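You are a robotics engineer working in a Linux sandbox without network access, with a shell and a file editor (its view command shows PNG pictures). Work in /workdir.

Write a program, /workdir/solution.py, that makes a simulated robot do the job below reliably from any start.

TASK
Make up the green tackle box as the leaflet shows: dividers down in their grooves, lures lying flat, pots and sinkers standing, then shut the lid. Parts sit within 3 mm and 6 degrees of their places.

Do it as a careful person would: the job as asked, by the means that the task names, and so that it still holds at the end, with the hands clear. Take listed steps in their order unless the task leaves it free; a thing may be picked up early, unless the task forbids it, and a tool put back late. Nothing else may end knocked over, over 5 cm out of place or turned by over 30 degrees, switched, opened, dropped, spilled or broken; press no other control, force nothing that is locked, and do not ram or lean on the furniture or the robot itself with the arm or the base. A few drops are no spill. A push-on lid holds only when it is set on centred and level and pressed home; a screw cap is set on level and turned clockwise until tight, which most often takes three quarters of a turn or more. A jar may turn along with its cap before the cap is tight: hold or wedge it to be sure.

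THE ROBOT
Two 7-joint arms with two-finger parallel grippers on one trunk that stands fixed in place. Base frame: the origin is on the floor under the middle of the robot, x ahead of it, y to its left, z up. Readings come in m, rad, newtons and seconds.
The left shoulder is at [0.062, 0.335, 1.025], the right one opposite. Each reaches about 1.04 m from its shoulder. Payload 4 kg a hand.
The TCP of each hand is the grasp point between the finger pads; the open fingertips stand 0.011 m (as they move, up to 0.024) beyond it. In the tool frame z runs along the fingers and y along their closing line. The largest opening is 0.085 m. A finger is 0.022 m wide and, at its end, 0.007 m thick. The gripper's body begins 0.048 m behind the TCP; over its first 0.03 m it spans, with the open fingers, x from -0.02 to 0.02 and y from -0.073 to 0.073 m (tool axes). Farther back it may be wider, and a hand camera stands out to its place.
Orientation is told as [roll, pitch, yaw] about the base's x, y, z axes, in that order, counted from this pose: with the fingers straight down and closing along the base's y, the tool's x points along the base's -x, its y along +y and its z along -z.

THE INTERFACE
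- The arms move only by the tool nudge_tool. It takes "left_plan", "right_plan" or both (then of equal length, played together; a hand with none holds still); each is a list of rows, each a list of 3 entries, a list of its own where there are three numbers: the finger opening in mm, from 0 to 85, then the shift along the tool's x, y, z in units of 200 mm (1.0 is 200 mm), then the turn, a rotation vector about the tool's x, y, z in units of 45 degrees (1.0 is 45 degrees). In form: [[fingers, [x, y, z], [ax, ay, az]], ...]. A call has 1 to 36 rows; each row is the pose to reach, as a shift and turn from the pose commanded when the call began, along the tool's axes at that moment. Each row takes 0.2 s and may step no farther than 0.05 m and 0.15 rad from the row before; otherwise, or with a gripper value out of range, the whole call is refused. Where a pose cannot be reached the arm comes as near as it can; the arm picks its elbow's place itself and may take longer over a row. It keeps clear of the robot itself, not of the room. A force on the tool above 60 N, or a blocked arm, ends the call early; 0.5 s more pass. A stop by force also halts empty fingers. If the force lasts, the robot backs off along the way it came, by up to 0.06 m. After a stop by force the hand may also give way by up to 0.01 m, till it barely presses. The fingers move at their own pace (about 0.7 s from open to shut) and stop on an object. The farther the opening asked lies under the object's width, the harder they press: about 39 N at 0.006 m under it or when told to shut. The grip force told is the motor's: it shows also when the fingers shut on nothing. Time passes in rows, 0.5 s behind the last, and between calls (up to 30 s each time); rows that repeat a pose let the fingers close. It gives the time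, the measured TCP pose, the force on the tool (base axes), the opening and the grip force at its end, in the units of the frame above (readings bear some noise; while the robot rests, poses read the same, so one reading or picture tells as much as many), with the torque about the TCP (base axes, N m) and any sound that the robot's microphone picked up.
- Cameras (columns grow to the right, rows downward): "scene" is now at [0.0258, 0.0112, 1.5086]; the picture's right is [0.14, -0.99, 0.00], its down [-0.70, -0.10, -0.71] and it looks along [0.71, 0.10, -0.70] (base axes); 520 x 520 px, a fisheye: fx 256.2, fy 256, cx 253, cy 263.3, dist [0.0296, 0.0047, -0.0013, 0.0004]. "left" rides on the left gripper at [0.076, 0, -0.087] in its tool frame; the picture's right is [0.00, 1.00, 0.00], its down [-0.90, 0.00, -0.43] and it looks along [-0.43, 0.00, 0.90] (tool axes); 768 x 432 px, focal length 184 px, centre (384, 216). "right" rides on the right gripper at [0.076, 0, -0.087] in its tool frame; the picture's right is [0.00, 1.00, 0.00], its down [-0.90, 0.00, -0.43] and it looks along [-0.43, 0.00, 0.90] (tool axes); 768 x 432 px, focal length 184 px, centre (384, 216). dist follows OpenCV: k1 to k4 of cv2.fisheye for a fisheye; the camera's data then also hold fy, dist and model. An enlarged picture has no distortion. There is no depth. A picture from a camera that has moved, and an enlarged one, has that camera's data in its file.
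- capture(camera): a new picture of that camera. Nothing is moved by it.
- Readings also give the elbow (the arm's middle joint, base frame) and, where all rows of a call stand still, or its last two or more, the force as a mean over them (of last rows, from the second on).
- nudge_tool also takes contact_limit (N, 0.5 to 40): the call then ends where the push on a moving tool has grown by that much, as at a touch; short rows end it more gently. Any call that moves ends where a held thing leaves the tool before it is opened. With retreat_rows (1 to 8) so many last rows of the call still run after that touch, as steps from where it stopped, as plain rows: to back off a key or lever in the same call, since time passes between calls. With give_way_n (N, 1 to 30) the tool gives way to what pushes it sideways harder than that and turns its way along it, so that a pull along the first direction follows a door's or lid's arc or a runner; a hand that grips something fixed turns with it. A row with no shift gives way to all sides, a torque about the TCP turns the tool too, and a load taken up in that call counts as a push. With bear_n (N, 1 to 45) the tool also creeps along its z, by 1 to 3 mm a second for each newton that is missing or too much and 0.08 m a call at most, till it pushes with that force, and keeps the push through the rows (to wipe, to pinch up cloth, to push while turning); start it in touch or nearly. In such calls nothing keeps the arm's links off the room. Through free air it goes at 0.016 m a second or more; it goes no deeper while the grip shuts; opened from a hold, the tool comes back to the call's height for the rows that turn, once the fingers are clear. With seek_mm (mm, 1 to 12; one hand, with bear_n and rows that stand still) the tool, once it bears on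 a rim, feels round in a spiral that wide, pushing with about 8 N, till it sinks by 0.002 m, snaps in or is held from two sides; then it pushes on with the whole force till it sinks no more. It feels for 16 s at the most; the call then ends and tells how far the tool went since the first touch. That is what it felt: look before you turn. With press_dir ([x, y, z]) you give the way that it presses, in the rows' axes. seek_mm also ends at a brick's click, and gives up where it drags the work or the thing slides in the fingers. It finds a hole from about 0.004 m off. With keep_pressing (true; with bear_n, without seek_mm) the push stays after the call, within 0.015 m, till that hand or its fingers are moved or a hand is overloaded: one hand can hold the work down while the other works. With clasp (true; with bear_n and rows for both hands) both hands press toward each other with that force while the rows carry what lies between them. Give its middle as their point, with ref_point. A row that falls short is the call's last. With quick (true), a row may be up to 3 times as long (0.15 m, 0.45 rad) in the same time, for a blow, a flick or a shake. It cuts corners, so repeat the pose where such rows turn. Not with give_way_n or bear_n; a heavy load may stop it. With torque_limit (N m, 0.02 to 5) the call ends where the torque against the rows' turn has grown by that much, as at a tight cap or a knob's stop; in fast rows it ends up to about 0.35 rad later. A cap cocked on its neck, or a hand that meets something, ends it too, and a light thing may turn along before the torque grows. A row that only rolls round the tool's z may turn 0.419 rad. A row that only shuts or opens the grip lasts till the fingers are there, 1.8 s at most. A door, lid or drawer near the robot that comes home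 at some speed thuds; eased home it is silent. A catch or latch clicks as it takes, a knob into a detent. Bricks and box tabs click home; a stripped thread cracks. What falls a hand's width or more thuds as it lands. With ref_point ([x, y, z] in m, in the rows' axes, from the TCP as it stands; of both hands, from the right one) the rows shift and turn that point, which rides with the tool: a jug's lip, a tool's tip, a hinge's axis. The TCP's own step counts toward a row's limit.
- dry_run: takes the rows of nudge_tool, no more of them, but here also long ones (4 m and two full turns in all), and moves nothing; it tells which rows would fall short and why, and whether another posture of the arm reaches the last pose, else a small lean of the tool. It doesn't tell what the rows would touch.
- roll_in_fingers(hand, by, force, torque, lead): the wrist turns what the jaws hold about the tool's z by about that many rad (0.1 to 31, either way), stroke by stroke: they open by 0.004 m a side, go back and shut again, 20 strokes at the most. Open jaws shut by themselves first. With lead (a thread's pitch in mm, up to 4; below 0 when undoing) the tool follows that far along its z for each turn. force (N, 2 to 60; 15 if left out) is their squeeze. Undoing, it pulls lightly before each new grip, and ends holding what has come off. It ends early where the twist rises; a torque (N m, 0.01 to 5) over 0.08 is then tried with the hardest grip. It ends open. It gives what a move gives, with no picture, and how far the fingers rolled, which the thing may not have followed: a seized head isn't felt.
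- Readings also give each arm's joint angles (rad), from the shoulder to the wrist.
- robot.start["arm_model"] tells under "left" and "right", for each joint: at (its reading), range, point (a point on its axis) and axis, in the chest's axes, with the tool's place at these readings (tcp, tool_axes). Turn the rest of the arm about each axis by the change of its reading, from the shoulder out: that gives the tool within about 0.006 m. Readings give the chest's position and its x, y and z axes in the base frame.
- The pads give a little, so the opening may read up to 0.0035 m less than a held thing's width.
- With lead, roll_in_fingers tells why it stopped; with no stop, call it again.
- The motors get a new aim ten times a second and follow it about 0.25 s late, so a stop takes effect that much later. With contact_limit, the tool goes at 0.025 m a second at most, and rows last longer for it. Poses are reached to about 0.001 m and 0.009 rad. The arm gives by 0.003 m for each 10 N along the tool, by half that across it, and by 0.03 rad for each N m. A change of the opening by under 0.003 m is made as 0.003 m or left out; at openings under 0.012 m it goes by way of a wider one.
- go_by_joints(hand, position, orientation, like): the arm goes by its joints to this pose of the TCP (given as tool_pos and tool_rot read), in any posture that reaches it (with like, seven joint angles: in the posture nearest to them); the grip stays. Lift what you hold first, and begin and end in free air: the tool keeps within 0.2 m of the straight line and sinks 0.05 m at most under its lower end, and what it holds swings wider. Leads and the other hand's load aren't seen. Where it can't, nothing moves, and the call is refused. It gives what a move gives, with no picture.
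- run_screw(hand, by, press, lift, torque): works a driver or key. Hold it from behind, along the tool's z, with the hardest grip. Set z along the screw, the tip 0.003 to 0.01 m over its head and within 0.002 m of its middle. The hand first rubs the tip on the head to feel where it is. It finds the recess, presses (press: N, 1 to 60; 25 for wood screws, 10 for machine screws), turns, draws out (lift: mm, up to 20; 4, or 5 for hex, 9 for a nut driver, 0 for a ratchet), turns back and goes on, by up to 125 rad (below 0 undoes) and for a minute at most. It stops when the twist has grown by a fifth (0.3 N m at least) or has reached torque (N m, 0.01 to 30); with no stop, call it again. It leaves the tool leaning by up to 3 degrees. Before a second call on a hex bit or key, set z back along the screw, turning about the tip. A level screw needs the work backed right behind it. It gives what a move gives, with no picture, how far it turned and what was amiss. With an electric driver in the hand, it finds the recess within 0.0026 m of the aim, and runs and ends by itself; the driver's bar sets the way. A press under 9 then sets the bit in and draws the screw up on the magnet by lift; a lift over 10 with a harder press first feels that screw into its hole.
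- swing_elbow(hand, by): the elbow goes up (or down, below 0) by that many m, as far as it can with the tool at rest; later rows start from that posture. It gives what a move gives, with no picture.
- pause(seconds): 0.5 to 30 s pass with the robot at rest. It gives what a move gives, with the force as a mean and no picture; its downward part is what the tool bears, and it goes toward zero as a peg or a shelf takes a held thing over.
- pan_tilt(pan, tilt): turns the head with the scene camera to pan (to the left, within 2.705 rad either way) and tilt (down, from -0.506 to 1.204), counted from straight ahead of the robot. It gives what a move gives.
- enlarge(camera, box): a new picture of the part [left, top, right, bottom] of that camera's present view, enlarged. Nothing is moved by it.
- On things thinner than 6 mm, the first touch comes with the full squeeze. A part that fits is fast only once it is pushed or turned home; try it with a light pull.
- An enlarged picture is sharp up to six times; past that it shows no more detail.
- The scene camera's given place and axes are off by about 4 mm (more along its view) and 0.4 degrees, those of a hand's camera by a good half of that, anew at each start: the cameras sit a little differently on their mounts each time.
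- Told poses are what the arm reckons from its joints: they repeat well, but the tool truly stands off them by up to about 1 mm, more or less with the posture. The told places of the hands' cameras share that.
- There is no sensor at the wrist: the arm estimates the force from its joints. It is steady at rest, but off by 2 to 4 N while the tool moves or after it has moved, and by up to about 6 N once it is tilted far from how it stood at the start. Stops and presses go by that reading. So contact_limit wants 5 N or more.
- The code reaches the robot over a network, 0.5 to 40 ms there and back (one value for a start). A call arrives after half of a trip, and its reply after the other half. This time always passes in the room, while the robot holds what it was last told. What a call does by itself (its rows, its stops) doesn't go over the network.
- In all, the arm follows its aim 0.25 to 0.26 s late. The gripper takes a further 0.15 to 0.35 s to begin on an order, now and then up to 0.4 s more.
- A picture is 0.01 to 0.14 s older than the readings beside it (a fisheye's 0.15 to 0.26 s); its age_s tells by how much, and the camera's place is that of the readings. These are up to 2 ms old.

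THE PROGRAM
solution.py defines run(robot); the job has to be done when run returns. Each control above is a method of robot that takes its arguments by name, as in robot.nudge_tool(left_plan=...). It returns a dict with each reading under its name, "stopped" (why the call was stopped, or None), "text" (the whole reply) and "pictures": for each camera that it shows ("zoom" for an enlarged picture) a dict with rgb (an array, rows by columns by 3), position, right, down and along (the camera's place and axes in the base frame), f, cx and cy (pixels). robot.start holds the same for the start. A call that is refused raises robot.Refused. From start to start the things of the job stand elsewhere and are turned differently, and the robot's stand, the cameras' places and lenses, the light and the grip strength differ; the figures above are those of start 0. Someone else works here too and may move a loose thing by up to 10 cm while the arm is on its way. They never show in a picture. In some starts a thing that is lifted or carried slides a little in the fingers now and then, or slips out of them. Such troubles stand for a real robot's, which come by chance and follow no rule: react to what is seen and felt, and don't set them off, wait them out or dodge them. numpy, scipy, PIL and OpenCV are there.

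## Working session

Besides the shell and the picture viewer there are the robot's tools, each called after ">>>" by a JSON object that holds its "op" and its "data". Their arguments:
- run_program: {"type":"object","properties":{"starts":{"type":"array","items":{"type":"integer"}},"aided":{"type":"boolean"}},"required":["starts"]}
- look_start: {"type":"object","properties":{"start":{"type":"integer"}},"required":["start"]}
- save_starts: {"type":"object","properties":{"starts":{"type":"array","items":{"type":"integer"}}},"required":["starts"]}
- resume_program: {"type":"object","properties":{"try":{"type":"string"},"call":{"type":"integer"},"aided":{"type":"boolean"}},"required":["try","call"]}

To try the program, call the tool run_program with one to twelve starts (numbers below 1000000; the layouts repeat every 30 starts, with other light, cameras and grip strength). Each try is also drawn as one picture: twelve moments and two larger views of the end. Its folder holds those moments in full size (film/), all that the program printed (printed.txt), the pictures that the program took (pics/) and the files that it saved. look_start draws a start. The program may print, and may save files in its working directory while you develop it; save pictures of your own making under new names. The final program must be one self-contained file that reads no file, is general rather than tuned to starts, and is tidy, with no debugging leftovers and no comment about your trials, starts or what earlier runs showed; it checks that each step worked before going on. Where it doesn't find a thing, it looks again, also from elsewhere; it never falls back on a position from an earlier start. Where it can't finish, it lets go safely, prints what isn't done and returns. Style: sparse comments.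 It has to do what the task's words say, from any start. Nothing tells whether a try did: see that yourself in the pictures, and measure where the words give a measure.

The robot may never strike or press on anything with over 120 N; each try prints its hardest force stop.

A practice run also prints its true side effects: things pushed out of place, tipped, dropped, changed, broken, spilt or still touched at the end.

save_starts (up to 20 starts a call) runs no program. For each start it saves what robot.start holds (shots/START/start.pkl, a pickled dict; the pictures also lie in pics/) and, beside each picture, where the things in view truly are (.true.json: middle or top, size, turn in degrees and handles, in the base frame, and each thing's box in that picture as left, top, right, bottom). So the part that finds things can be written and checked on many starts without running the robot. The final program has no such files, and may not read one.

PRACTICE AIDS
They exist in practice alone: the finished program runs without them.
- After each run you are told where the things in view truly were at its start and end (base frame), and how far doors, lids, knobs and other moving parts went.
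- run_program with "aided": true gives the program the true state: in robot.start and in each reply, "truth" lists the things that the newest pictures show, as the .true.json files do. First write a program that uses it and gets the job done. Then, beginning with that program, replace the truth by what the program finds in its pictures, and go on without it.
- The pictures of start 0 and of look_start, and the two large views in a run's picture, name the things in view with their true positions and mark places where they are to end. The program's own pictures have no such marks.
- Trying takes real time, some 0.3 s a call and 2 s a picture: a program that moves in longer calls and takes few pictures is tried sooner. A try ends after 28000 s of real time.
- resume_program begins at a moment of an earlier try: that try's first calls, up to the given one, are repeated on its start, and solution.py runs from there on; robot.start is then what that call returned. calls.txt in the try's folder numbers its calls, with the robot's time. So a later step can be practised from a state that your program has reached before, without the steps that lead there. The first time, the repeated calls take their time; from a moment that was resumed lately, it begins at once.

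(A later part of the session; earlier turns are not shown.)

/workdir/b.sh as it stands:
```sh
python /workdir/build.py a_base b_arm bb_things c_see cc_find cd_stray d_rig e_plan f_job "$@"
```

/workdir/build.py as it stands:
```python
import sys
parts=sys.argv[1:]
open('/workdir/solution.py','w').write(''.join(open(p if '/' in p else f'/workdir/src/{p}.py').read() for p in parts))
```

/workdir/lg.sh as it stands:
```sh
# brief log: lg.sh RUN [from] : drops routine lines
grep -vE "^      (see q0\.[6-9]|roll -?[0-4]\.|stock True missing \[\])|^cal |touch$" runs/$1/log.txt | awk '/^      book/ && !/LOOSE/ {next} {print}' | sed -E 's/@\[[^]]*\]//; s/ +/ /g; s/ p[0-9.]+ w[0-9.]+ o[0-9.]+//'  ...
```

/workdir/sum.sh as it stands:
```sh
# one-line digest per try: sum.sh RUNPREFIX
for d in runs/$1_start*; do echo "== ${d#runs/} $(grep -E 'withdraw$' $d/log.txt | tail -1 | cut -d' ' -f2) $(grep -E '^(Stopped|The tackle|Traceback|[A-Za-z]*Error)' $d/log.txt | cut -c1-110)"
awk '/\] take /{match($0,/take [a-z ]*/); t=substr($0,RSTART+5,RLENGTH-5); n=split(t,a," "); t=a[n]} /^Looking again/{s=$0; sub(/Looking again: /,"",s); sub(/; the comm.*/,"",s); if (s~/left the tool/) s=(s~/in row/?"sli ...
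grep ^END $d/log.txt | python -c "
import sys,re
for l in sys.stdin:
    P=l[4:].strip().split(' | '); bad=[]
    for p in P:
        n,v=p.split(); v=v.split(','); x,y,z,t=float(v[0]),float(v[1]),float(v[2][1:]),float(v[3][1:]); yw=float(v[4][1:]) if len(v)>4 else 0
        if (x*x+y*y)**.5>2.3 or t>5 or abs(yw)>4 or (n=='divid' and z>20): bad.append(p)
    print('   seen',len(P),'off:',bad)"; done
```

>>> {"op": "run_program", "data": {"starts": [241,224,259,276,267,264,225,226,227,228,230,231], "aided": true}}

```text
start 241: the program ran to its end; ended at 974 s after 691 calls; force stops 0; side effects: none; picture: runs/068_start241/film.png
truly, at the start (base frame, m): green tackle box middle [0.587, 0.086, 0.757], turned -86.0 degrees; box divider middle [0.401, 0.455, 0.761], turned -73.0 degrees; box divider middle [0.411, 0.422, 0.761], turned -73.0 degrees; box divider middle [0.421, 0.39, 0.761], turned -73.0 degrees; box divider middle [0.432, 0.357, 0.761], turned -73.0 degrees; box divider middle [0.442, 0.325, 0.761], turned -73.0 degrees; box divider middle [0.452, 0.293, 0.761], turned -73.0 degrees; green minnow lure middle [0.439, 0.173, 0.748], turned 144.0 degrees; white popper lure middle [0.625, 0.279, 0.748], turned 89.0 degrees; orange crank lure middle [0.605, 0.481, 0.748], turned 121.0 degrees; yellow shot pot middle [0.764, -0.03, 0.753], turned 116.0 degrees; blue swivel pot middle [0.626, -0.321, 0.753], turned 155.0 degrees; red bead pot middle [0.698, 0.079, 0.753], turned -2.0 degrees; bell sinker middle [0.445, 0.09, 0.753], turned -84.0 degrees; bell sinker middle [0.627, -0.261, 0.753], turned -31.0 degrees; bell sinker middle [0.626, -0.074, 0.753], turned -127.0 degrees
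truly, at the end (base frame, m): green tackle box middle [0.587, 0.086, 0.757], turned -87.0 degrees; box divider middle [0.554, 0.132, 0.759], turned -87.0 degrees; box divider middle [0.558, 0.06, 0.759], turned -87.0 degrees; box divider middle [0.551, 0.18, 0.759], turned -87.0 degrees; box divider middle [0.622, -0.008, 0.759], turned 93.0 degrees; box divider middle [0.621, 0.016, 0.759], turned 94.0 degrees; box divider middle [0.615, 0.112, 0.759], turned 93.0 degrees; green minnow lure middle [0.613, 0.16, 0.752], turned 94.0 degrees; white popper lure middle [0.562, 0.012, 0.752], turned 94.0 degrees; orange crank lure middle [0.556, 0.096, 0.752], turned 93.0 degrees; yellow shot pot middle [0.617, 0.088, 0.757], turned 94.0 degrees; blue swivel pot middle [0.619, 0.041, 0.757], turned -90.0 degrees; red bead pot middle [0.553, 0.157, 0.757], turned -118.0 degrees; bell sinker middle [0.622, 0.005, 0.757], turned -28.0 degrees; bell sinker middle [0.623, -0.019, 0.757], turned 62.0 degrees; bell sinker middle [0.551, 0.193, 0.757], turned -118.0 degrees

start 224: the program ran to its end; ended at 1044 s after 788 calls; force stops 0; side effects: none; picture: runs/068_start224/film.png
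truly, at the start (base frame, m): green tackle box middle [0.54, 0.082, 0.757], turned -88.0 degrees; box divider middle [0.409, 0.446, 0.761], turned -100.0 degrees; box divider middle [0.403, 0.412, 0.761], turned -100.0 degrees; box divider middle [0.397, 0.379, 0.761], turned -100.0 degrees; box divider middle [0.392, 0.345, 0.761], turned -100.0 degrees; box divider middle [0.386, 0.312, 0.761], turned -100.0 degrees; box divider middle [0.38, 0.278, 0.761], turned -100.0 degrees; green minnow lure middle [0.547, 0.412, 0.748], turned -94.0 degrees; white popper lure middle [0.582, 0.277, 0.748], turned -40.0 degrees; orange crank lure middle [0.644, 0.449, 0.748], turned 114.0 degrees; yellow shot pot middle [0.681, 0.084, 0.753], turned -87.0 degrees; blue swivel pot middle [0.358, -0.085, 0.753], turned 47.0 degrees; red bead pot middle [0.429, -0.109, 0.753], turned 65.0 degrees; bell sinker middle [0.344, -0.221, 0.753], turned -138.0 degrees; bell sinker middle [0.431, 0.112, 0.753], turned 139.0 degrees; bell sinker middle [0.639, -0.117, 0.753], turned -139.0 degrees
truly, at the end (base frame, m): green tackle box middle [0.539, 0.082, 0.757], turned -88.0 degrees; box divider middle [0.567, 0.106, 0.759], turned 92.0 degrees; box divider middle [0.571, 0.011, 0.759], turned 92.0 degrees; box divider middle [0.571, -0.013, 0.759], turned 92.0 degrees; box divider middle [0.506, 0.176, 0.759], turned -88.0 degrees; box divider middle [0.507, 0.128, 0.759], turned -88.0 degrees; box divider middle [0.51, 0.056, 0.759], turned -88.0 degrees; green minnow lure middle [0.565, 0.154, 0.752], turned 88.0 degrees; white popper lure middle [0.512, 0.009, 0.752], turned 91.0 degrees; orange crank lure middle [0.509, 0.093, 0.752], turned 92.0 degrees; yellow shot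 pot middle [0.568, 0.083, 0.757], turned -28.0 degrees; blue swivel pot middle [0.57, 0.035, 0.757], turned 48.0 degrees; red bead pot middle [0.507, 0.152, 0.757], turned 57.0 degrees; bell sinker middle [0.506, 0.19, 0.757], turned 103.0 degrees; bell sinker middle [0.572, -0.026, 0.757], turned 178.0 degrees; bell sinker middle [0.571, -0.002, 0.757], turned -144.0 degrees

start 259: the program ran to its end; ended at 906 s after 666 calls; force stops 0; side effects: none; picture: runs/068_start259/film.png
truly, at the start (base frame, m): green tackle box middle [0.639, -0.026, 0.757], turned 76.0 degrees; box divider middle [0.512, 0.347, 0.761], turned -83.0 degrees; box divider middle [0.516, 0.313, 0.761], turned -83.0 degrees; box divider middle [0.52, 0.279, 0.761], turned -83.0 degrees; box divider middle [0.524, 0.246, 0.761], turned -83.0 degrees; box divider middle [0.528, 0.212, 0.761], turned -83.0 degrees; box divider middle [0.532, 0.178, 0.761], turned -83.0 degrees; green minnow lure middle [0.482, -0.006, 0.748], turned 177.0 degrees; white popper lure middle [0.822, -0.041, 0.748], turned 83.0 degrees; orange crank lure middle [0.705, 0.222, 0.748], turned 59.0 degrees; yellow shot pot middle [0.462, -0.141, 0.753], turned -125.0 degrees; blue swivel pot middle [0.797, -0.158, 0.753], turned -156.0 degrees; red bead pot middle [0.522, -0.297, 0.753], turned -31.0 degrees; bell sinker middle [0.63, -0.285, 0.753], turned 152.0 degrees; bell sinker middle [0.746, -0.365, 0.753], turned 77.0 degrees; bell sinker middle [0.452, -0.059, 0.753], turned -75.0 degrees
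truly, at the end (base frame, m): green tackle box middle [0.596, -0.026, 0.757], turned 76.0 degrees; box divider middle [0.561, -0.041, 0.759], turned -104.0 degrees; box divider middle [0.584, 0.051, 0.759], turned -104.0 degrees; box divider middle [0.59, 0.075, 0.759], turned -104.0 degrees; box divider middle [0.612, -0.079, 0.759], turned -104.0 degrees; box divider middle [0.602, -0.126, 0.759], turned -103.0 degrees; box divider middle [0.631, -0.009, 0.759], turned 76.0 degrees; green minnow lure middle [0.55, -0.089, 0.752], turned 77.0 degrees; white popper lure middle [0.641, 0.037, 0.752], turned 76.0 degrees; orange crank lure middle [0.621, -0.044, 0.752], turned -104.0 degrees; yellow shot pot middle [0.567, -0.019, 0.757], turned -98.0 degrees; blue swivel pot middle [0.579, 0.027, 0.757], turned -1.0 degrees; red bead pot middle [0.608, -0.101, 0.757], turned 9.0 degrees; bell sinker middle [0.588, 0.064, 0.757], turned 119.0 degrees; bell sinker middle [0.593, 0.088, 0.757], turned -139.0 degrees; bell sinker middle [0.597, -0.138, 0.757], turned -159.0 degrees

start 276: the program ran to its end; ended at 918 s after 692 calls; force stops 0; side effects: none; picture: runs/068_start276/film.png
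truly, at the start (base frame, m): green tackle box middle [0.444, -0.05, 0.757], turned -174.0 degrees; box divider middle [0.32, 0.363, 0.761], turned -91.0 degrees; box divider middle [0.319, 0.329, 0.761], turned -91.0 degrees; box divider middle [0.319, 0.295, 0.761], turned -91.0 degrees; box divider middle [0.318, 0.261, 0.761], turned -91.0 degrees; box divider middle [0.317, 0.227, 0.761], turned -91.0 degrees; box divider middle [0.317, 0.193, 0.761], turned -91.0 degrees; green minnow lure middle [0.412, 0.143, 0.748], turned -132.0 degrees; white popper lure middle [0.491, 0.332, 0.748], turned 38.0 degrees; orange crank lure middle [0.48, 0.145, 0.748], turned -94.0 degrees; yellow shot pot middle [0.624, -0.162, 0.753], turned 148.0 degrees; blue swivel pot middle [0.258, -0.006, 0.753], turned 141.0 degrees; red bead pot middle [0.369, -0.249, 0.753], turned -30.0 degrees; bell sinker middle [0.557, -0.346, 0.753], turned -21.0 degrees; bell sinker middle [0.335, -0.17, 0.753], turned -174.0 degrees; bell sinker middle [0.491, -0.151, 0.753], turned 30.0 degrees
truly, at the end (base frame, m): green tackle box middle [0.405, -0.026, 0.757], turned -174.0 degrees; box divider middle [0.497, 0.015, 0.759], turned -174.0 degrees; box divider middle [0.378, 0.001, 0.759], turned -174.0 degrees; box divider middle [0.45, 0.009, 0.759], turned -174.0 degrees; box divider middle [0.313, -0.066, 0.759], turned 7.0 degrees; box divider middle [0.337, -0.064, 0.759], turned 6.0 degrees; box divider middle [0.432, -0.052, 0.759], turned 6.0 degrees; green minnow lure middle [0.48, -0.047, 0.752], turned -174.0 degrees; white popper lure middle [0.332, -0.004, 0.752], turned 3.0 degrees; orange crank lure middle [0.415, 0.005, 0.752], turned -174.0 degrees; yellow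 shot pot middle [0.409, -0.054, 0.757], turned -98.0 degrees; blue swivel pot middle [0.36, -0.06, 0.757], turned 108.0 degrees; red bead pot middle [0.473, 0.011, 0.757], turned 57.0 degrees; bell sinker middle [0.326, -0.064, 0.757], turned 177.0 degrees; bell sinker middle [0.509, 0.015, 0.757], turned 83.0 degrees; bell sinker middle [0.3, -0.067, 0.757], turned 132.0 degrees

start 267: the program ran to its end; ended at 891 s after 677 calls; force stops 0; side effects: none; picture: runs/068_start267/film.png
truly, at the start (base frame, m): green tackle box middle [0.539, 0.079, 0.757], turned 90.0 degrees; box divider middle [0.474, 0.428, 0.761], turned -95.0 degrees; box divider middle [0.47, 0.394, 0.761], turned -95.0 degrees; box divider middle [0.467, 0.36, 0.761], turned -95.0 degrees; box divider middle [0.464, 0.326, 0.761], turned -95.0 degrees; box divider middle [0.461, 0.292, 0.761], turned -95.0 degrees; box divider middle [0.458, 0.259, 0.761], turned -95.0 degrees; green minnow lure middle [0.642, 0.335, 0.748], turned 76.0 degrees; white popper lure middle [0.673, 0.124, 0.748], turned -165.0 degrees; orange crank lure middle [0.678, 0.218, 0.748], turned -42.0 degrees; yellow shot pot middle [0.559, -0.211, 0.753], turned -140.0 degrees; blue swivel pot middle [0.419, 0.113, 0.753], turned -109.0 degrees; red bead pot middle [0.681, -0.167, 0.753], turned 123.0 degrees; bell sinker middle [0.518, -0.15, 0.753], turned 143.0 degrees; bell sinker middle [0.619, -0.231, 0.753], turned -11.0 degrees; bell sinker middle [0.628, -0.384, 0.753], turned 131.0 degrees
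truly, at the end (base frame, m): green tackle box middle [0.516, 0.04, 0.757], turned 90.0 degrees; box divider middle [0.487, 0.015, 0.759], turned -90.0 degrees; box divider middle [0.486, 0.112, 0.759], turned -90.0 degrees; box divider middle [0.486, 0.136, 0.759], turned -90.0 degrees; box divider middle [0.546, -0.056, 0.759], turned -90.0 degrees; box divider middle [0.545, 0.064, 0.759], turned -90.0 degrees; box divider middle [0.546, -0.008, 0.759], turned -90.0 degrees; green minnow lure middle [0.486, -0.032, 0.752], turned -89.0 degrees; white popper lure middle [0.545, 0.111, 0.752], turned -90.0 degrees; orange crank lure middle [0.545, 0.028, 0.752], turned -91.0 degrees; yellow shot pot middle [0.487, 0.039, 0.757], turned -71.0 degrees; blue swivel pot middle [0.485, 0.088, 0.757], turned 57.0 degrees; red bead pot middle [0.545, -0.032, 0.757], turned 156.0 degrees; bell sinker middle [0.486, 0.148, 0.757], turned -155.0 degrees; bell sinker middle [0.486, 0.124, 0.757], turned -10.0 degrees; bell sinker middle [0.545, -0.069, 0.757], turned -136.0 degrees

start 264: the program ran to its end; ended at 1155 s after 856 calls; force stops 0; side effects: none; picture: runs/068_start264/film.png
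truly, at the start (base frame, m): green tackle box middle [0.465, 0.064, 0.757], turned -14.0 degrees; box divider middle [0.404, 0.361, 0.761], turned -92.0 degrees; box divider middle [0.402, 0.327, 0.761], turned -92.0 degrees; box divider middle [0.401, 0.293, 0.761], turned -92.0 degrees; box divider middle [0.399, 0.259, 0.761], turned -92.0 degrees; box divider middle [0.398, 0.225, 0.761], turned -92.0 degrees; box divider middle [0.397, 0.191, 0.761], turned -92.0 degrees; green minnow lure middle [0.625, 0.379, 0.748], turned 178.0 degrees; white popper lure middle [0.453, 0.435, 0.748], turned 37.0 degrees; orange crank lure middle [0.634, 0.306, 0.748], turned 96.0 degrees; yellow shot pot middle [0.401, -0.4, 0.753], turned -173.0 degrees; blue swivel pot middle [0.456, -0.06, 0.753], turned -114.0 degrees; red bead pot middle [0.56, -0.122, 0.753], turned -127.0 degrees; bell sinker middle [0.403, -0.289, 0.753], turned -37.0 degrees; bell sinker middle [0.611, -0.212, 0.753], turned -157.0 degrees; bell sinker middle [0.691, -0.198, 0.753], turned -127.0 degrees
truly, at the end (base frame, m): green tackle box middle [0.487, 0.026, 0.757], turned -14.0 degrees; box divider middle [0.471, 0.06, 0.759], turned 166.0 degrees; box divider middle [0.587, 0.03, 0.759], turned 166.0 degrees; box divider middle [0.564, 0.037, 0.759], turned 165.0 degrees; box divider middle [0.386, 0.021, 0.759], turned 166.0 degrees; box divider middle [0.433, 0.009, 0.759], turned -14.0 degrees; box divider middle [0.502, -0.009, 0.759], turned -14.0 degrees; green minnow lure middle [0.424, 0.072, 0.752], turned 166.0 degrees; white popper lure middle [0.549, -0.02, 0.752], turned 166.0 degrees; orange crank lure middle [0.468, -0.001, 0.752], turned 165.0 degrees; yellow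 shot pot middle [0.493, 0.053, 0.757], turned -149.0 degrees; blue swivel pot middle [0.54, 0.043, 0.757], turned -163.0 degrees; red bead pot middle [0.409, 0.015, 0.757], turned -125.0 degrees; bell sinker middle [0.374, 0.024, 0.757], turned -116.0 degrees; bell sinker middle [0.577, 0.034, 0.757], turned 177.0 degrees; bell sinker middle [0.6, 0.026, 0.757], turned -71.0 degrees

start 225: the program ran to its end; ended at 939 s after 717 calls; force stops 0; side effects: none; picture: runs/068_start225/film.png
truly, at the start (base frame, m): green tackle box middle [0.36, -0.029, 0.757], turned -178.0 degrees; box divider middle [0.404, 0.365, 0.761], turned -111.0 degrees; box divider middle [0.391, 0.333, 0.761], turned -111.0 degrees; box divider middle [0.379, 0.302, 0.761], turned -111.0 degrees; box divider middle [0.367, 0.27, 0.761], turned -111.0 degrees; box divider middle [0.354, 0.238, 0.761], turned -111.0 degrees; box divider middle [0.342, 0.207, 0.761], turned -111.0 degrees; green minnow lure middle [0.421, 0.087, 0.748], turned -18.0 degrees; white popper lure middle [0.569, 0.33, 0.748], turned -84.0 degrees; orange crank lure middle [0.333, 0.131, 0.748], turned 1.0 degrees; yellow shot pot middle [0.437, -0.174, 0.753], turned 136.0 degrees; blue swivel pot middle [0.557, -0.225, 0.753], turned -63.0 degrees; red bead pot middle [0.507, -0.319, 0.753], turned 84.0 degrees; bell sinker middle [0.266, 0.172, 0.753], turned -153.0 degrees; bell sinker middle [0.513, -0.183, 0.753], turned 91.0 degrees; bell sinker middle [0.442, -0.285, 0.753], turned 94.0 degrees
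truly, at the end (base frame, m): green tackle box middle [0.36, -0.029, 0.757], turned -178.0 degrees; box divider middle [0.385, -0.057, 0.759], turned 2.0 degrees; box divider middle [0.29, -0.061, 0.759], turned 2.0 degrees; box divider middle [0.265, -0.061, 0.759], turned 2.0 degrees; box divider middle [0.407, 0.003, 0.759], turned -178.0 degrees; box divider middle [0.335, 0.0, 0.759], turned -178.0 degrees; box divider middle [0.455, 0.005, 0.759], turned -178.0 degrees; green minnow lure middle [0.434, -0.055, 0.752], turned 2.0 degrees; white popper lure middle [0.288, -0.002, 0.752], turned 1.0 degrees; orange crank lure middle [0.372, 0.002, 0.752], turned 1.0 degrees; yellow shot pot middle [0.361, -0.058, 0.757], turned -103.0 degrees; blue swivel pot middle [0.314, -0.06, 0.757], turned -56.0 degrees; red bead pot middle [0.43, 0.003, 0.757], turned 118.0 degrees; bell sinker middle [0.278, -0.062, 0.757], turned -51.0 degrees; bell sinker middle [0.467, 0.006, 0.757], turned -31.0 degrees; bell sinker middle [0.253, -0.062, 0.757], turned 37.0 degrees

start 226: the program ran to its end; ended at 976 s after 719 calls; force stops 0; side effects: none; picture: runs/068_start226/film.png
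truly, at the start (base frame, m): green tackle box middle [0.567, -0.003, 0.757], turned 146.0 degrees; box divider middle [0.378, 0.274, 0.761], turned -95.0 degrees; box divider middle [0.375, 0.241, 0.761], turned -95.0 degrees; box divider middle [0.372, 0.207, 0.761], turned -95.0 degrees; box divider middle [0.369, 0.173, 0.761], turned -95.0 degrees; box divider middle [0.366, 0.139, 0.761], turned -95.0 degrees; box divider middle [0.362, 0.105, 0.761], turned -95.0 degrees; green minnow lure middle [0.496, 0.267, 0.748], turned -143.0 degrees; white popper lure middle [0.639, 0.41, 0.748], turned -63.0 degrees; orange crank lure middle [0.497, 0.43, 0.748], turned 80.0 degrees; yellow shot pot middle [0.385, -0.127, 0.753], turned 76.0 degrees; blue swivel pot middle [0.366, -0.061, 0.753], turned 109.0 degrees; red bead pot middle [0.517, -0.169, 0.753], turned 167.0 degrees; bell sinker middle [0.394, -0.227, 0.753], turned -46.0 degrees; bell sinker middle [0.54, -0.401, 0.753], turned 157.0 degrees; bell sinker middle [0.658, -0.322, 0.753], turned -119.0 degrees
truly, at the end (base frame, m): green tackle box middle [0.568, -0.003, 0.757], turned 146.0 degrees; box divider middle [0.664, -0.032, 0.759], turned 146.0 degrees; box divider middle [0.564, 0.034, 0.759], turned -34.0 degrees; box divider middle [0.624, -0.005, 0.759], turned -34.0 degrees; box divider middle [0.472, 0.026, 0.759], turned -34.0 degrees; box divider middle [0.492, 0.013, 0.759], turned -34.0 degrees; box divider middle [0.571, -0.041, 0.759], turned -34.0 degrees; green minnow lure middle [0.611, -0.068, 0.752], turned 146.0 degrees; white popper lure middle [0.525, 0.061, 0.752], turned -34.0 degrees; orange crank lure middle [0.594, 0.014, 0.752], turned 146.0 degrees; yellow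 shot pot middle [0.551, -0.027, 0.757], turned 128.0 degrees; blue swivel pot middle [0.512, -0.002, 0.757], turned -1.0 degrees; red bead pot middle [0.645, -0.02, 0.757], turned -147.0 degrees; bell sinker middle [0.675, -0.038, 0.757], turned 10.0 degrees; bell sinker middle [0.481, 0.019, 0.757], turned -156.0 degrees; bell sinker middle [0.46, 0.032, 0.757], turned 21.0 degrees

start 227: the program ran to its end; ended at 2415 s after 1378 calls; force stops 1, the hardest at 60 N; side effects: none; picture: runs/068_start227/film.png
truly, at the start (base frame, m): green tackle box middle [0.551, 0.071, 0.757], turned -170.0 degrees; box divider middle [0.491, 0.506, 0.761], turned -78.0 degrees; box divider middle [0.498, 0.473, 0.761], turned -78.0 degrees; box divider middle [0.505, 0.44, 0.761], turned -78.0 degrees; box divider middle [0.513, 0.407, 0.761], turned -78.0 degrees; box divider middle [0.52, 0.374, 0.761], turned -78.0 degrees; box divider middle [0.527, 0.34, 0.761], turned -78.0 degrees; green minnow lure middle [0.553, 0.253, 0.748], turned -148.0 degrees; white popper lure middle [0.713, 0.225, 0.748], turned -96.0 degrees; orange crank lure middle [0.421, 0.203, 0.748], turned -155.0 degrees; yellow shot pot middle [0.619, -0.184, 0.753], turned 64.0 degrees; blue swivel pot middle [0.537, -0.358, 0.753], turned -134.0 degrees; red bead pot middle [0.619, -0.276, 0.753], turned -161.0 degrees; bell sinker middle [0.6, -0.093, 0.753], turned -171.0 degrees; bell sinker middle [0.827, -0.126, 0.753], turned -70.0 degrees; tackle box lid middle [0.567, -0.027, 0.825], turned to 125.0 degrees (shut 0.0, open 125.0)
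truly, at the end (base frame, m): green tackle box middle [0.513, 0.093, 0.757], turned -171.0 degrees; box divider middle [0.485, 0.119, 0.759], turned 9.0 degrees; box divider middle [0.423, 0.049, 0.759], turned 9.0 degrees; box divider middle [0.542, 0.068, 0.759], turned 9.0 degrees; box divider middle [0.447, 0.053, 0.759], turned 9.0 degrees; box divider middle [0.604, 0.138, 0.759], turned -171.0 degrees; box divider middle [0.556, 0.131, 0.759], turned -171.0 degrees; green minnow lure middle [0.59, 0.076, 0.752], turned -172.0 degrees; white popper lure middle [0.438, 0.111, 0.752], turned 8.0 degrees; orange crank lure middle [0.521, 0.123, 0.752], turned -171.0 degrees; yellow shot pot middle [0.519, 0.064, 0.757], turned 94.0 degrees; blue swivel pot middle [0.471, 0.056, 0.757], turned -83.0 degrees; red bead pot middle [0.58, 0.133, 0.757], turned -121.0 degrees; bell sinker middle [0.435, 0.051, 0.757], turned -104.0 degrees; bell sinker middle [0.651, 0.011, 0.747], turned -84.0 degrees; bell sinker middle [0.559, -0.002, 0.747], turned 1.0 degrees
truly, parts that move: tackle box lid turns from 0 (shut) to 125 (open) degrees: 125 at the start, 125 to 125 on the way, 125 at the end; mailer left lid wing turns from 90 (shut) to 0 (open) degrees: 0 at the start, 0 to 0 on the way, 0 at the end; mailer left front ear turns from 90 (shut) to 0 (open) degrees: -0 at the start, -0 to -0 on the way, -0 at the end

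start 228: the program ran to its end; ended at 914 s after 698 calls; force stops 0; side effects: none; picture: runs/068_start228/film.png
truly, at the start (base frame, m): green tackle box middle [0.517, -0.047, 0.757], turned -94.0 degrees; box divider middle [0.373, 0.369, 0.761], turned -63.0 degrees; box divider middle [0.389, 0.338, 0.761], turned -63.0 degrees; box divider middle [0.404, 0.308, 0.761], turned -63.0 degrees; box divider middle [0.419, 0.278, 0.761], turned -63.0 degrees; box divider middle [0.434, 0.247, 0.761], turned -63.0 degrees; box divider middle [0.449, 0.217, 0.761], turned -63.0 degrees; green minnow lure middle [0.349, 0.009, 0.748], turned -81.0 degrees; white popper lure middle [0.618, 0.439, 0.748], turned 139.0 degrees; orange crank lure middle [0.353, 0.427, 0.748], turned -176.0 degrees; yellow shot pot middle [0.389, -0.19, 0.753], turned -144.0 degrees; blue swivel pot middle [0.45, -0.369, 0.753], turned -29.0 degrees; red bead pot middle [0.335, -0.381, 0.753], turned -44.0 degrees; bell sinker middle [0.416, 0.01, 0.753], turned 62.0 degrees; bell sinker middle [0.299, -0.085, 0.753], turned -94.0 degrees; bell sinker middle [0.559, -0.219, 0.753], turned 40.0 degrees
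truly, at the end (base frame, m): green tackle box middle [0.517, -0.047, 0.757], turned -94.0 degrees; box divider middle [0.541, -0.145, 0.759], turned 86.0 degrees; box divider middle [0.486, -0.069, 0.759], turned -94.0 degrees; box divider middle [0.491, 0.003, 0.759], turned -93.0 degrees; box divider middle [0.494, 0.051, 0.759], turned -94.0 degrees; box divider middle [0.542, -0.121, 0.759], turned 87.0 degrees; box divider middle [0.548, -0.025, 0.759], turned 86.0 degrees; green minnow lure middle [0.551, 0.022, 0.752], turned -94.0 degrees; white popper lure middle [0.483, -0.117, 0.752], turned 86.0 degrees; orange crank lure middle [0.488, -0.034, 0.752], turned 86.0 degrees; yellow shot pot middle [0.547, -0.049, 0.757], turned -111.0 degrees; blue swivel pot middle [0.544, -0.097, 0.757], turned 37.0 degrees; red bead pot middle [0.493, 0.027, 0.757], turned 18.0 degrees; bell sinker middle [0.495, 0.063, 0.757], turned 101.0 degrees; bell sinker middle [0.54, -0.157, 0.757], turned -148.0 degrees; bell sinker middle [0.541, -0.133, 0.757], turned 27.0 degrees

start 230: the program ran to its end; ended at 899 s after 674 calls; force stops 0; side effects: none; picture: runs/068_start230/film.png
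truly, at the start (base frame, m): green tackle box middle [0.536, -0.042, 0.757], turned 155.0 degrees; box divider middle [0.485, 0.293, 0.761], turned -94.0 degrees; box divider middle [0.482, 0.259, 0.761], turned -94.0 degrees; box divider middle [0.48, 0.226, 0.761], turned -94.0 degrees; box divider middle [0.478, 0.192, 0.761], turned -94.0 degrees; box divider middle [0.476, 0.158, 0.761], turned -94.0 degrees; box divider middle [0.474, 0.124, 0.761], turned -94.0 degrees; green minnow lure middle [0.694, 0.253, 0.748], turned 160.0 degrees; white popper lure middle [0.6, 0.295, 0.748], turned 65.0 degrees; orange crank lure middle [0.652, 0.405, 0.748], turned 160.0 degrees; yellow shot pot middle [0.617, 0.106, 0.753], turned 0.0 degrees; blue swivel pot middle [0.622, -0.215, 0.753], turned -57.0 degrees; red bead pot middle [0.551, -0.377, 0.753], turned 139.0 degrees; bell sinker middle [0.711, -0.031, 0.753], turned 5.0 degrees; bell sinker middle [0.733, -0.258, 0.753], turned -15.0 degrees; bell sinker middle [0.41, -0.2, 0.753], turned 159.0 degrees
truly, at the end (base frame, m): green tackle box middle [0.536, -0.041, 0.757], turned 156.0 degrees; box divider middle [0.635, -0.054, 0.759], turned -24.0 degrees; box divider middle [0.527, -0.005, 0.759], turned -25.0 degrees; box divider middle [0.592, -0.034, 0.759], turned 156.0 degrees; box divider middle [0.459, -0.037, 0.759], turned -25.0 degrees; box divider middle [0.437, -0.028, 0.759], turned -24.0 degrees; box divider middle [0.546, -0.077, 0.759], turned -24.0 degrees; green minnow lure middle [0.589, -0.098, 0.752], turned 156.0 degrees; white popper lure middle [0.484, 0.016, 0.752], turned -25.0 degrees; orange crank lure middle [0.56, -0.019, 0.752], turned 155.0 degrees; yellow shot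 pot middle [0.524, -0.067, 0.757], turned -31.0 degrees; blue swivel pot middle [0.48, -0.046, 0.757], turned 118.0 degrees; red bead pot middle [0.615, -0.044, 0.757], turned 155.0 degrees; bell sinker middle [0.647, -0.059, 0.757], turned -120.0 degrees; bell sinker middle [0.448, -0.034, 0.757], turned 36.0 degrees; bell sinker middle [0.425, -0.023, 0.757], turned 25.0 degrees

start 231: the program ran to its end; ended at 815 s after 608 calls; force stops 0; side effects: none; picture: runs/068_start231/film.png
truly, at the start (base frame, m): green tackle box middle [0.515, 0.057, 0.757], turned 177.0 degrees; box divider middle [0.491, 0.352, 0.761], turned -112.0 degrees; box divider middle [0.479, 0.321, 0.761], turned -112.0 degrees; box divider middle [0.466, 0.289, 0.761], turned -112.0 degrees; box divider middle [0.454, 0.258, 0.761], turned -112.0 degrees; box divider middle [0.441, 0.226, 0.761], turned -112.0 degrees; box divider middle [0.429, 0.194, 0.761], turned -112.0 degrees; green minnow lure middle [0.334, 0.117, 0.748], turned -78.0 degrees; white popper lure middle [0.335, 0.426, 0.748], turned -45.0 degrees; orange crank lure middle [0.557, 0.199, 0.748], turned -105.0 degrees; yellow shot pot middle [0.604, -0.184, 0.753], turned -55.0 degrees; blue swivel pot middle [0.525, -0.47, 0.753], turned -2.0 degrees; red bead pot middle [0.534, -0.133, 0.753], turned -23.0 degrees; bell sinker middle [0.593, -0.3, 0.753], turned -93.0 degrees; bell sinker middle [0.488, -0.167, 0.753], turned 10.0 degrees; bell sinker middle [0.361, -0.231, 0.753], turned -128.0 degrees
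truly, at the end (base frame, m): green tackle box middle [0.514, 0.057, 0.757], turned 177.0 degrees; box divider middle [0.536, 0.025, 0.759], turned -4.0 degrees; box divider middle [0.441, 0.032, 0.759], turned -3.0 degrees; box divider middle [0.417, 0.033, 0.759], turned -4.0 degrees; box divider middle [0.612, 0.08, 0.759], turned 176.0 degrees; box divider middle [0.564, 0.084, 0.759], turned 176.0 degrees; box divider middle [0.492, 0.088, 0.759], turned 177.0 degrees; green minnow lure middle [0.585, 0.022, 0.752], turned 176.0 degrees; white popper lure middle [0.445, 0.09, 0.752], turned -6.0 degrees; orange crank lure middle [0.528, 0.085, 0.752], turned 176.0 degrees; yellow shot pot middle [0.513, 0.028, 0.757], turned -54.0 degrees; blue swivel pot middle [0.463, 0.029, 0.757], turned 43.0 degrees; red bead pot middle [0.588, 0.082, 0.757], turned -65.0 degrees; bell sinker middle [0.428, 0.033, 0.757], turned -99.0 degrees; bell sinker middle [0.404, 0.033, 0.757], turned -101.0 degrees; bell sinker middle [0.624, 0.079, 0.757], turned 95.0 degrees
```

```bash
cd /workdir && sh sum.sh 068 2>&1 | grep -v '^$' | cut -c1-260
```

```text
== 068_start224 1041s] The tackle box is made up and shut.
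slip divider; 
   seen 15 off: []
== 068_start225 936s] The tackle box is made up and shut.
SWINGSLIP pot; no free way for the arm; 
   seen 15 off: []
== 068_start226 973s] The tackle box is made up and shut.
the orange crank isn't where it was; slip sinker; SWINGSLIP sinker; 
   seen 15 off: []
== 068_start227 2409s] Stopped: dev time limit. Not done: sinker, sinker, shutting the lid.
slip divider; SWINGSLIP divider; stopped in row 1 (right hand): the force on the tool passed its limit at 60 N (the readings are from after the stop); the fingers didn't get the hold they were after; SWINGSLIP divider; SWINGSLIP sinker; SWINGSLIP sinker; the f
   seen 15 off: ['sinke -14,132,z7,t101', 'sinke -114,72,z7,t101']
== 068_start228 912s] The tackle box is made up and shut.
   seen 15 off: []
== 068_start230 896s] The tackle box is made up and shut.
SWINGSLIP divider; the orange crank isn't where it was; 
   seen 15 off: []
== 068_start231 812s] The tackle box is made up and shut.
   seen 15 off: []
== 068_start241 971s] The tackle box is made up and shut.
   seen 15 off: []
== 068_start259 903s] The tackle box is made up and shut.
   seen 15 off: []
== 068_start264 1152s] The tackle box is made up and shut.
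something is in the divider's way; slip divider; something is in the divider's way; something is in the divider's way; 
   seen 15 off: []
== 068_start267 888s] The tackle box is made up and shut.
slip divider; 
   seen 15 off: []
== 068_start276 915s] The tackle box is made up and shut.
   seen 15 off: []
```

```bash
cd /workdir && sh b.sh && cp solution.py good_068.py && W=150 sh lg.sh 068_start227 | grep -v "pinch" | cut -c1-150 | head -230
```

```text
[13 22s] survey
[22 25s] prepare
[22 25s] take divider left lean0
[34 46s] put left lean0
[54 68s] take divider left lean0
[65 86s] put left lean0
[85 108s] take divider left lean0
[98 128s] put left lean0
[119 151s] take divider left lean0
[131 168s] put left lean0
[151 187s] take divider left lean0
[162 201s] put left p-0.0 w2.5 o9.0 lean0
[180 218s] take divider left lean0
 [192 232s] stopped in row 3 (left hand): the held thing left the tool
Looking again: stopped in row 3 (left hand): the held thing left the tool; the commanded pose is now the measured one
[193 232s] survey
[200 235s] confirm divider tilt90
 locate divider [ -9. -511. 2.] t90 q0.87 err [1. 0. 0.] t90 1.6s
[212 265s] take divider tilt90 left lean30
[231 306s] put left lean30
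 [241 318s] heard: thud | stopped (left hand): the held thing left the tool
Looking again: stopped (left hand): the held thing left the tool; the commanded pose is now the measured one
[242 319s] survey
[250 324s] confirm divider tilt90
 locate divider [187. 191. 2.] t90 q0.67 err [-0. 1. 0.] t90 1.4s
[261 348s] take divider tilt90 right lean0
 [273 377s] stopped in row 1 (right hand): the force on the tool passed its limit at 60 N (the readings are from after the stop)
Looking again: stopped in row 1 (right hand): the force on the tool passed its limit at 60 N (the readings are from after the stop); the commanded pos
[275 380s] survey
[282 384s] confirm divider tilt90
 locate divider [180. 189. 2.] t90 q0.80 err [-0. 1. 1.] t90 1.5s
[293 409s] take divider tilt90 right lean0
Looking again: the fingers didn't get the hold they were after
[310 442s] survey
[317 445s] confirm divider tilt90
 locate divider [177. 189. 2.] t90 q0.79 err [-1. -0. 1.] t90 1.0s
[328 471s] take divider tilt90 right lean0
[340 508s] put right lean0
 [343 512s] stopped (right hand): the held thing left the tool
Looking again: stopped (right hand): the held thing left the tool; the commanded pose is now the measured one
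[344 513s] survey
[351 516s] confirm divider tilt90
 locate divider -
[362 544s] survey
[369 547s] confirm divider tilt90
 locate divider [122. 239. 2.] t90 q0.67 err [-0. 0. 0.] t90 3.5s
[379 569s] take divider tilt90 right lean45
[389 586s] put right lean45
[401 606s] take divider right p-0.5 w2.5 o19.5 lean0
[417 625s] put right p-0.0 w2.5 o9.0 lean0
[438 648s] take orange crank left p-0.3 w24 o41 lean0
[451 669s] put left lean0
[465 681s] take white popper left p-0.4 w22 o39 lean0
[475 698s] put left lean0
[493 718s] take green minnow left p-0.5 w20 o37 lean0
[507 733s] put left lean0
[521 745s] take yellow shot pot right p-0.5 w28 o45 lean0
[536 765s] put right lean0
[558 790s] take blue swivel pot right p-0.5 w28 o45 lean0
[575 811s] put right lean0
[597 834s] take red bead pot right p-0.5 w28 o45 lean0
[609 849s] put right lean0
[631 870s] take sinker right lean45
[644 891s] put right lean45
 [647 898s] heard: thud | stopped (right hand): the held thing left the tool
Looking again: stopped (right hand): the held thing left the tool; the commanded pose is now the measured one
[648 898s] survey
[655 902s] search [ 0.564 -0.163 0.75 ]
 locate sinker [-93. 84. 8.] t101 q0.46 err [ 2. -3. 0.] t101 2.8s
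 locate sinker -
 locate sinker [-93. 84. 8.] t101 q0.46 err [ 2. -3. 0.] t101 3.2s
[676 954s] confirm sinker box[115. -62. 8.] tilt101
 locate sinker -
[686 980s] survey
[693 986s] confirm sinker
 locate sinker [-173. 109. 11.] t0 q0.70 err [ 0. -0. -2.] t0 1.7s
[702 1007s] confirm sinker
 locate sinker -
[711 1029s] survey
[718 1034s] confirm sinker tilt101
 locate sinker -
[728 1056s] survey
[735 1061s] confirm sinker box[-78. 68. 8.] tilt101
 locate sinker -
[745 1082s] survey
 stock True missing ['sinker'] lid 125 sin0.70 sin0.79
[752 1086s] inspect
 locate sinker -
 book 8 [-1.7 3.6 0. ] 0.2 q0.75 LOOSE
[760 1106s] clear green minnow box[-74. 33. 12.]
[760 1106s] flatten green minnow box[-74. 33. 12.]
 see q0.51 [1.3 0.4] t25
 roll -28.0
 roll -12.2
 roll -20.9
 see q0.52 [1.1 0.4] t25
 roll -28.0
[792 1150s] search [ 0.646 -0.086 0.75 ]
 locate sinker -
[801 1173s] search [ 0.508 -0.107 0.75 ]
 locate sinker -
[811 1198s] search [0.449 0.504 0.75 ]
 locate sinker -
[822 1226s] search [0.449 0.304 0.75 ]
 locate sinker -
[830 1247s] search [0.449 0.104 0.75 ]
 locate sinker -
[838 1269s] search [ 0.449 -0.096 0.75 ]
 locate sinker -
[848 1296s] search [ 0.449 -0.296 0.75 ]
 locate sinker -
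[856 1317s] search [ 0.449 -0.496 0.75 ]
 locate sinker -
[864 1336s] search [0.639 0.504 0.75 ]
 locate sinker -
[873 1362s] search [0.639 0.304 0.75 ]
 locate sinker -
[881 1382s] search [0.639 0.104 0.75 ]
 locate sinker [-35. -51. 23.] t116 q0.52 err [-75. 121. 15.] t101 4.6s
 locate sinker -
 locate sinker [-35. -51. 23.] t116 q0.52 err [-75. 121. 15.] t101 4.4s
[898 1425s] search [ 0.639 -0.096 0.75 ]
 locate sinker [-92. 84. 9.] t94 q0.49 err [ 2. -4. 1.] t101 4.4s
 locate sinker [-92. 84. 9.] t86 q0.43 err [ 2. -4. 2.] t101 4.8s
[918 1480s] take sinker left lean45
 see q0.59 [ 0.1 -0. ] t0
[930 1510s] put left lean45
[946 1536s] take sinker left lean45
[961 1562s] put left lean45
 [965 1567s] stopped (left hand): the held thing left the tool
Looking again: stopped (left hand): the held thing left the tool; the commanded pose is now the measured one
[966 1568s] survey
[973 1571s] inspect
 locate sinker -
[982 1596s] search [0.697 0.054 0.75 ]
 locate sinker [-140. 18. 7.] t101 q0.45 err [ 3. 10. 0.] t101 4.5s
 locate sinker [-136. 25. 7.] t101 q0.57 err [1. 2. 0.] t101 3.4s
[1002 1646s] fetch sinker box[-92. 85. 9.] tilt86
[1002 1646s] make_room [-0.83 0.554 -0.072]
[1002 1646s] draw_box [-0.038 0.022 0. ]
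[1015 1701s] survey
[1022 1704s] take sinker tilt86 right lean56
 see q0.59 [ 2. -2.2] t101
 see q0.52 [ 2.8 -0.8] t101
Looking again: the fingers didn't get the hold they were after
[1039 1752s] survey
[1046 1756s] confirm sinker tilt101
 locate sinker -
[1058 1780s] survey
[1065 1784s] confirm sinker tilt101
 locate sinker -
[1074 1804s] survey
[1081 1809s] confirm sinker
 locate sinker -
[1092 1834s] survey
[1100 1841s] confirm sinker box[119. -68. 8.] tilt101
 locate sinker -
[1110 1862s] survey
[1117 1868s] confirm sinker tilt101
 locate sinker -
[1126 1888s] survey
 stock True missing ['sinker'] lid 125 sin0.57
[1133 1892s] inspect
 locate sinker [-52. -58. 44.] t152 q0.47 err [121. 107. 27.] t0 5.5s
 locate sinker -
 locate sinker [-52. -58. 44.] t152 q0.47 err [121. 107. 27.] t0 5.6s
[1151 1936s] search [ 0.609 -0.064 0.75 ]
 locate sinker [-124. 104. 8.] t101 q0.45 err [ 2. -1. 0.] t101 4.1s
 locate sinker [-124. 103. 8.] t101 q0.48 err [ 2. -0. 0.] t101 4.6s
[1169 1988s] take sinker tilt101 left lean4
 see q0.51 [0.6 2.7] t101
 see q0.50 [1.2 2.2] t101
[1184 2035s] put left lean4
 [1192 2047s] heard: thud | stopped (left hand): the held thing left the tool
Looking again: stopped (left hand): the held thing left the tool; the commanded pose is now the measured one
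[1193 2048s] survey
[1200 2052s] search [ 0.57 -0.154 0.75 ]
 locate sinker [-32. 105. 10.] t78 q0.50 err [ 3. -3. 3.] t101 3.1s
 locate sinker -
 locate sinker [-32. 105. 10.] t78 q0.50 err [ 3. -3. 3.] t101 3.0s
[1219 2095s] confirm sinker tilt101
 locate sinker -
[1228 2119s] survey
[1235 2123s] confirm sinker box[117. -62. 8.] tilt101
 locate sinker -
[1244 2144s] survey
[1251 2150s] confirm sinker
 locate sinker -
[1262 2173s] survey
[1270 2180s] confirm sinker tilt101
 locate sinker -
[1280 2201s] survey
[1287 2205s] confirm sinker
 locate sinker -
[1297 2226s] survey
[1304 2231s] confirm sinker tilt101
 locate sinker -
[1314 2252s] survey
 stock True missing ['sinker'] lid 125 sin0.48
[1321 2258s] inspect
 locate sinker [ 21. -50. 7.] t101 q0.54 err [ 50. 89. -10.] t0 4.9s
 locate sinker -
 locate sinker [ 21. -50. 7.] t101 q0.54 err [ 50. 89. -10.] t0 4.8s
 locate sinker -
 locate sinker [ 21. -50. 7.] t101 q0.54 err [ 50. 89. -10.] t0 4.8s
 locate sinker -
 locate sinker [ 21. -50. 7.] t101 q0.54 err [ 50. 89. -10.] t0 5.3s
[1357 2356s] search [ 0.61 -0.064 0.75 ]
 locate sinker -
[1366 2385s] search [ 0.472 -0.086 0.75 ]
 locate sinker -
Stopped: dev time limit. Not done: sinker, sinker, shutting the lid.
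[1376 2409s] withdraw
END divid -1,-1,z19,t0 | divid -0,-0,z19,t0 | divid -1,-0,z19,t0 | divid -0,-1,z19,t0 | divid -1,-0,z19,t0 | divid -1,-1,z19,t0 | minno -1,-0,z12,t3,y
```

```bash
cd /workdir && W=150 sh lg.sh 068_start264 | grep -v "pinch" | cut -c1-150 | head -60
```

```text
[13 19s] survey
[22 23s] prepare
[22 23s] draw_box [ 0.022 -0.038 0. ]
[41 64s] survey
[48 67s] take divider left lean0
[61 86s] put left p-0.0 w2.5 o9.0 lean0
Looking again: something is in the divider's way
[81 106s] survey
[95 115s] set_down
[95 115s] put left p-0.0 w2.5 o11.5 lean0
[113 139s] inspect
[122 164s] take divider right p-0.3 w2.5 o19.5 lean0
[135 188s] put right lean0
[151 204s] take divider left lean0
[164 225s] put left lean0
[185 246s] take divider left lean0
[198 263s] put left lean0
[218 285s] take divider left lean12
 [230 302s] stopped in row 1 (left hand): the held thing left the tool
Looking again: stopped in row 1 (left hand): the held thing left the tool; the commanded pose is now the measured one
[231 303s] survey
[238 306s] search [0.402 0.259 0.75 ]
 locate divider [-143. 203. 22.] t0 q0.84 err [-0. 0. -0.] t0 2.0s
[247 333s] take divider left lean25
[259 354s] put left lean25
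[279 373s] take divider right lean40
[296 399s] put right lean40
Looking again: something is in the divider's way
[315 425s] survey
 stock True missing ['divider'] lid 125 whi0.95 ora0.87 gre0.87 red0.88 yel0.80 blu0.85 sin0.90 sin0.80 sin0.78
[329 436s] set_down
[329 436s] put right lean40
[345 457s] inspect
[355 485s] take divider right p-0.4 w2.5 o19.5 lean0
[370 506s] put right p-0.1 w2.5 o9.0 lean0
[388 525s] take divider right lean40
[404 545s] put right lean40
Looking again: something is in the divider's way
[418 565s] survey
 stock True missing ['divider'] lid 125 whi0.95 ora0.88 gre0.87 red0.88 yel0.80 blu0.86 sin0.81 sin0.81 sin0.79
[432 575s] set_down
[432 575s] put right lean40
[448 598s] inspect
[457 621s] take divider right p-0.4 w2.5 o19.5 lean0
[469 640s] put right p-0.1 w2.5 o9.0 lean0
[487 659s] take orange crank left p-0.4 w24 o41 lean0
[498 676s] put left lean0
[522 702s] take white popper left lean15
[535 728s] put left p-0.1 w22 o31 lean15
[545 746s] take white popper left p-0.5 w22 o39 lean0
[555 758s] put left lean0
[577 780s] take green minnow left p-0.5 w20 o37 lean0
[591 797s] put left lean0
[609 818s] take yellow shot pot right p-0.3 w28 o45 lean0
[624 839s] put right lean0
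[646 859s] take blue swivel pot box[ -8. -90. 14.] right p-0.1 w28 o45 lean0
[658 876s] put right lean0
[672 890s] take red bead pot right p-0.5 w28 o45 lean0
[682 902s] put right lean0
[699 917s] take sinker right lean45
```

```bash
cd /workdir && ls && wc -l solution.py src/* && cmp solution.py good_068.py && echo same
```

```text
a.py
b.sh
boxrounds.pkl
build.py
cal1.py
cal2.pkl
cal2.py
cal3.pkl
cal3.py
dat.py
drops.pkl
ed.py
env.pkl
exp
geo.py
good_057.py
good_068.py
lg.sh
lib0.py
lib1.py
lures.pkl
m0.png
m1.png
meas1.py
meas2.py
meas3.py
mont.py
o1.txt
o2.txt
pics
pos0.txt
pos1.txt
runs
shots
solution.py
src
src_027
start0
strays0.pkl
strays1.pkl
sum.sh
t0.py
t1.py
t10.py
t100.py
t101.py
t102.py
t103.py
t104.py
t105.py
t106.py
t107.py
t108.py
t11.py
t110.py
t111.py
t112.py
t113.py
t114.py
t12.py
t13.py
t14.py
t15.py
t16.py
t17.py
t18.py
t19.py
t2.py
t20.py
t21.py
t22.py
t23.py
t24.py
t25.py
t25.sh
t26.py
t27.py
t28.py
t29.py
t3.py
t30.py
t31.py
t32.py
t33.py
t34.py
t35.py
t36.py
t37.py
t38.py
t39.py
t4.py
t40.py
t41.py
t42.py
t43.py
t44.py
t45.py
t46.py
t47.py
t48.py
t49.py
t5.py
t50.py
t51.py
t52.py
t53.py
t54.py
t55.py
t56.py
t57.py
t58.py
t6.py
t7.py
t8.py
t80.py
t81.py
t82.py
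t83.py
t84.py
t85.py
t86.py
t87.py
t9.py
t90.py
t91.py
t92.py
t93.py
t94.py
t95.py
t96.py
t97.py
t98.py
t99.py
tab.py
tablerounds.pkl
v.png
v2.png
  2592 solution.py
   151 src/a_base.py
    89 src/b_arm.py
   139 src/bb_things.py
   149 src/c_see.py
   251 src/cc_find.py
   225 src/cd_stray.py
   135 src/d_rig.py
   639 src/e_plan.py
   814 src/f_job.py
  5184 total
same
```

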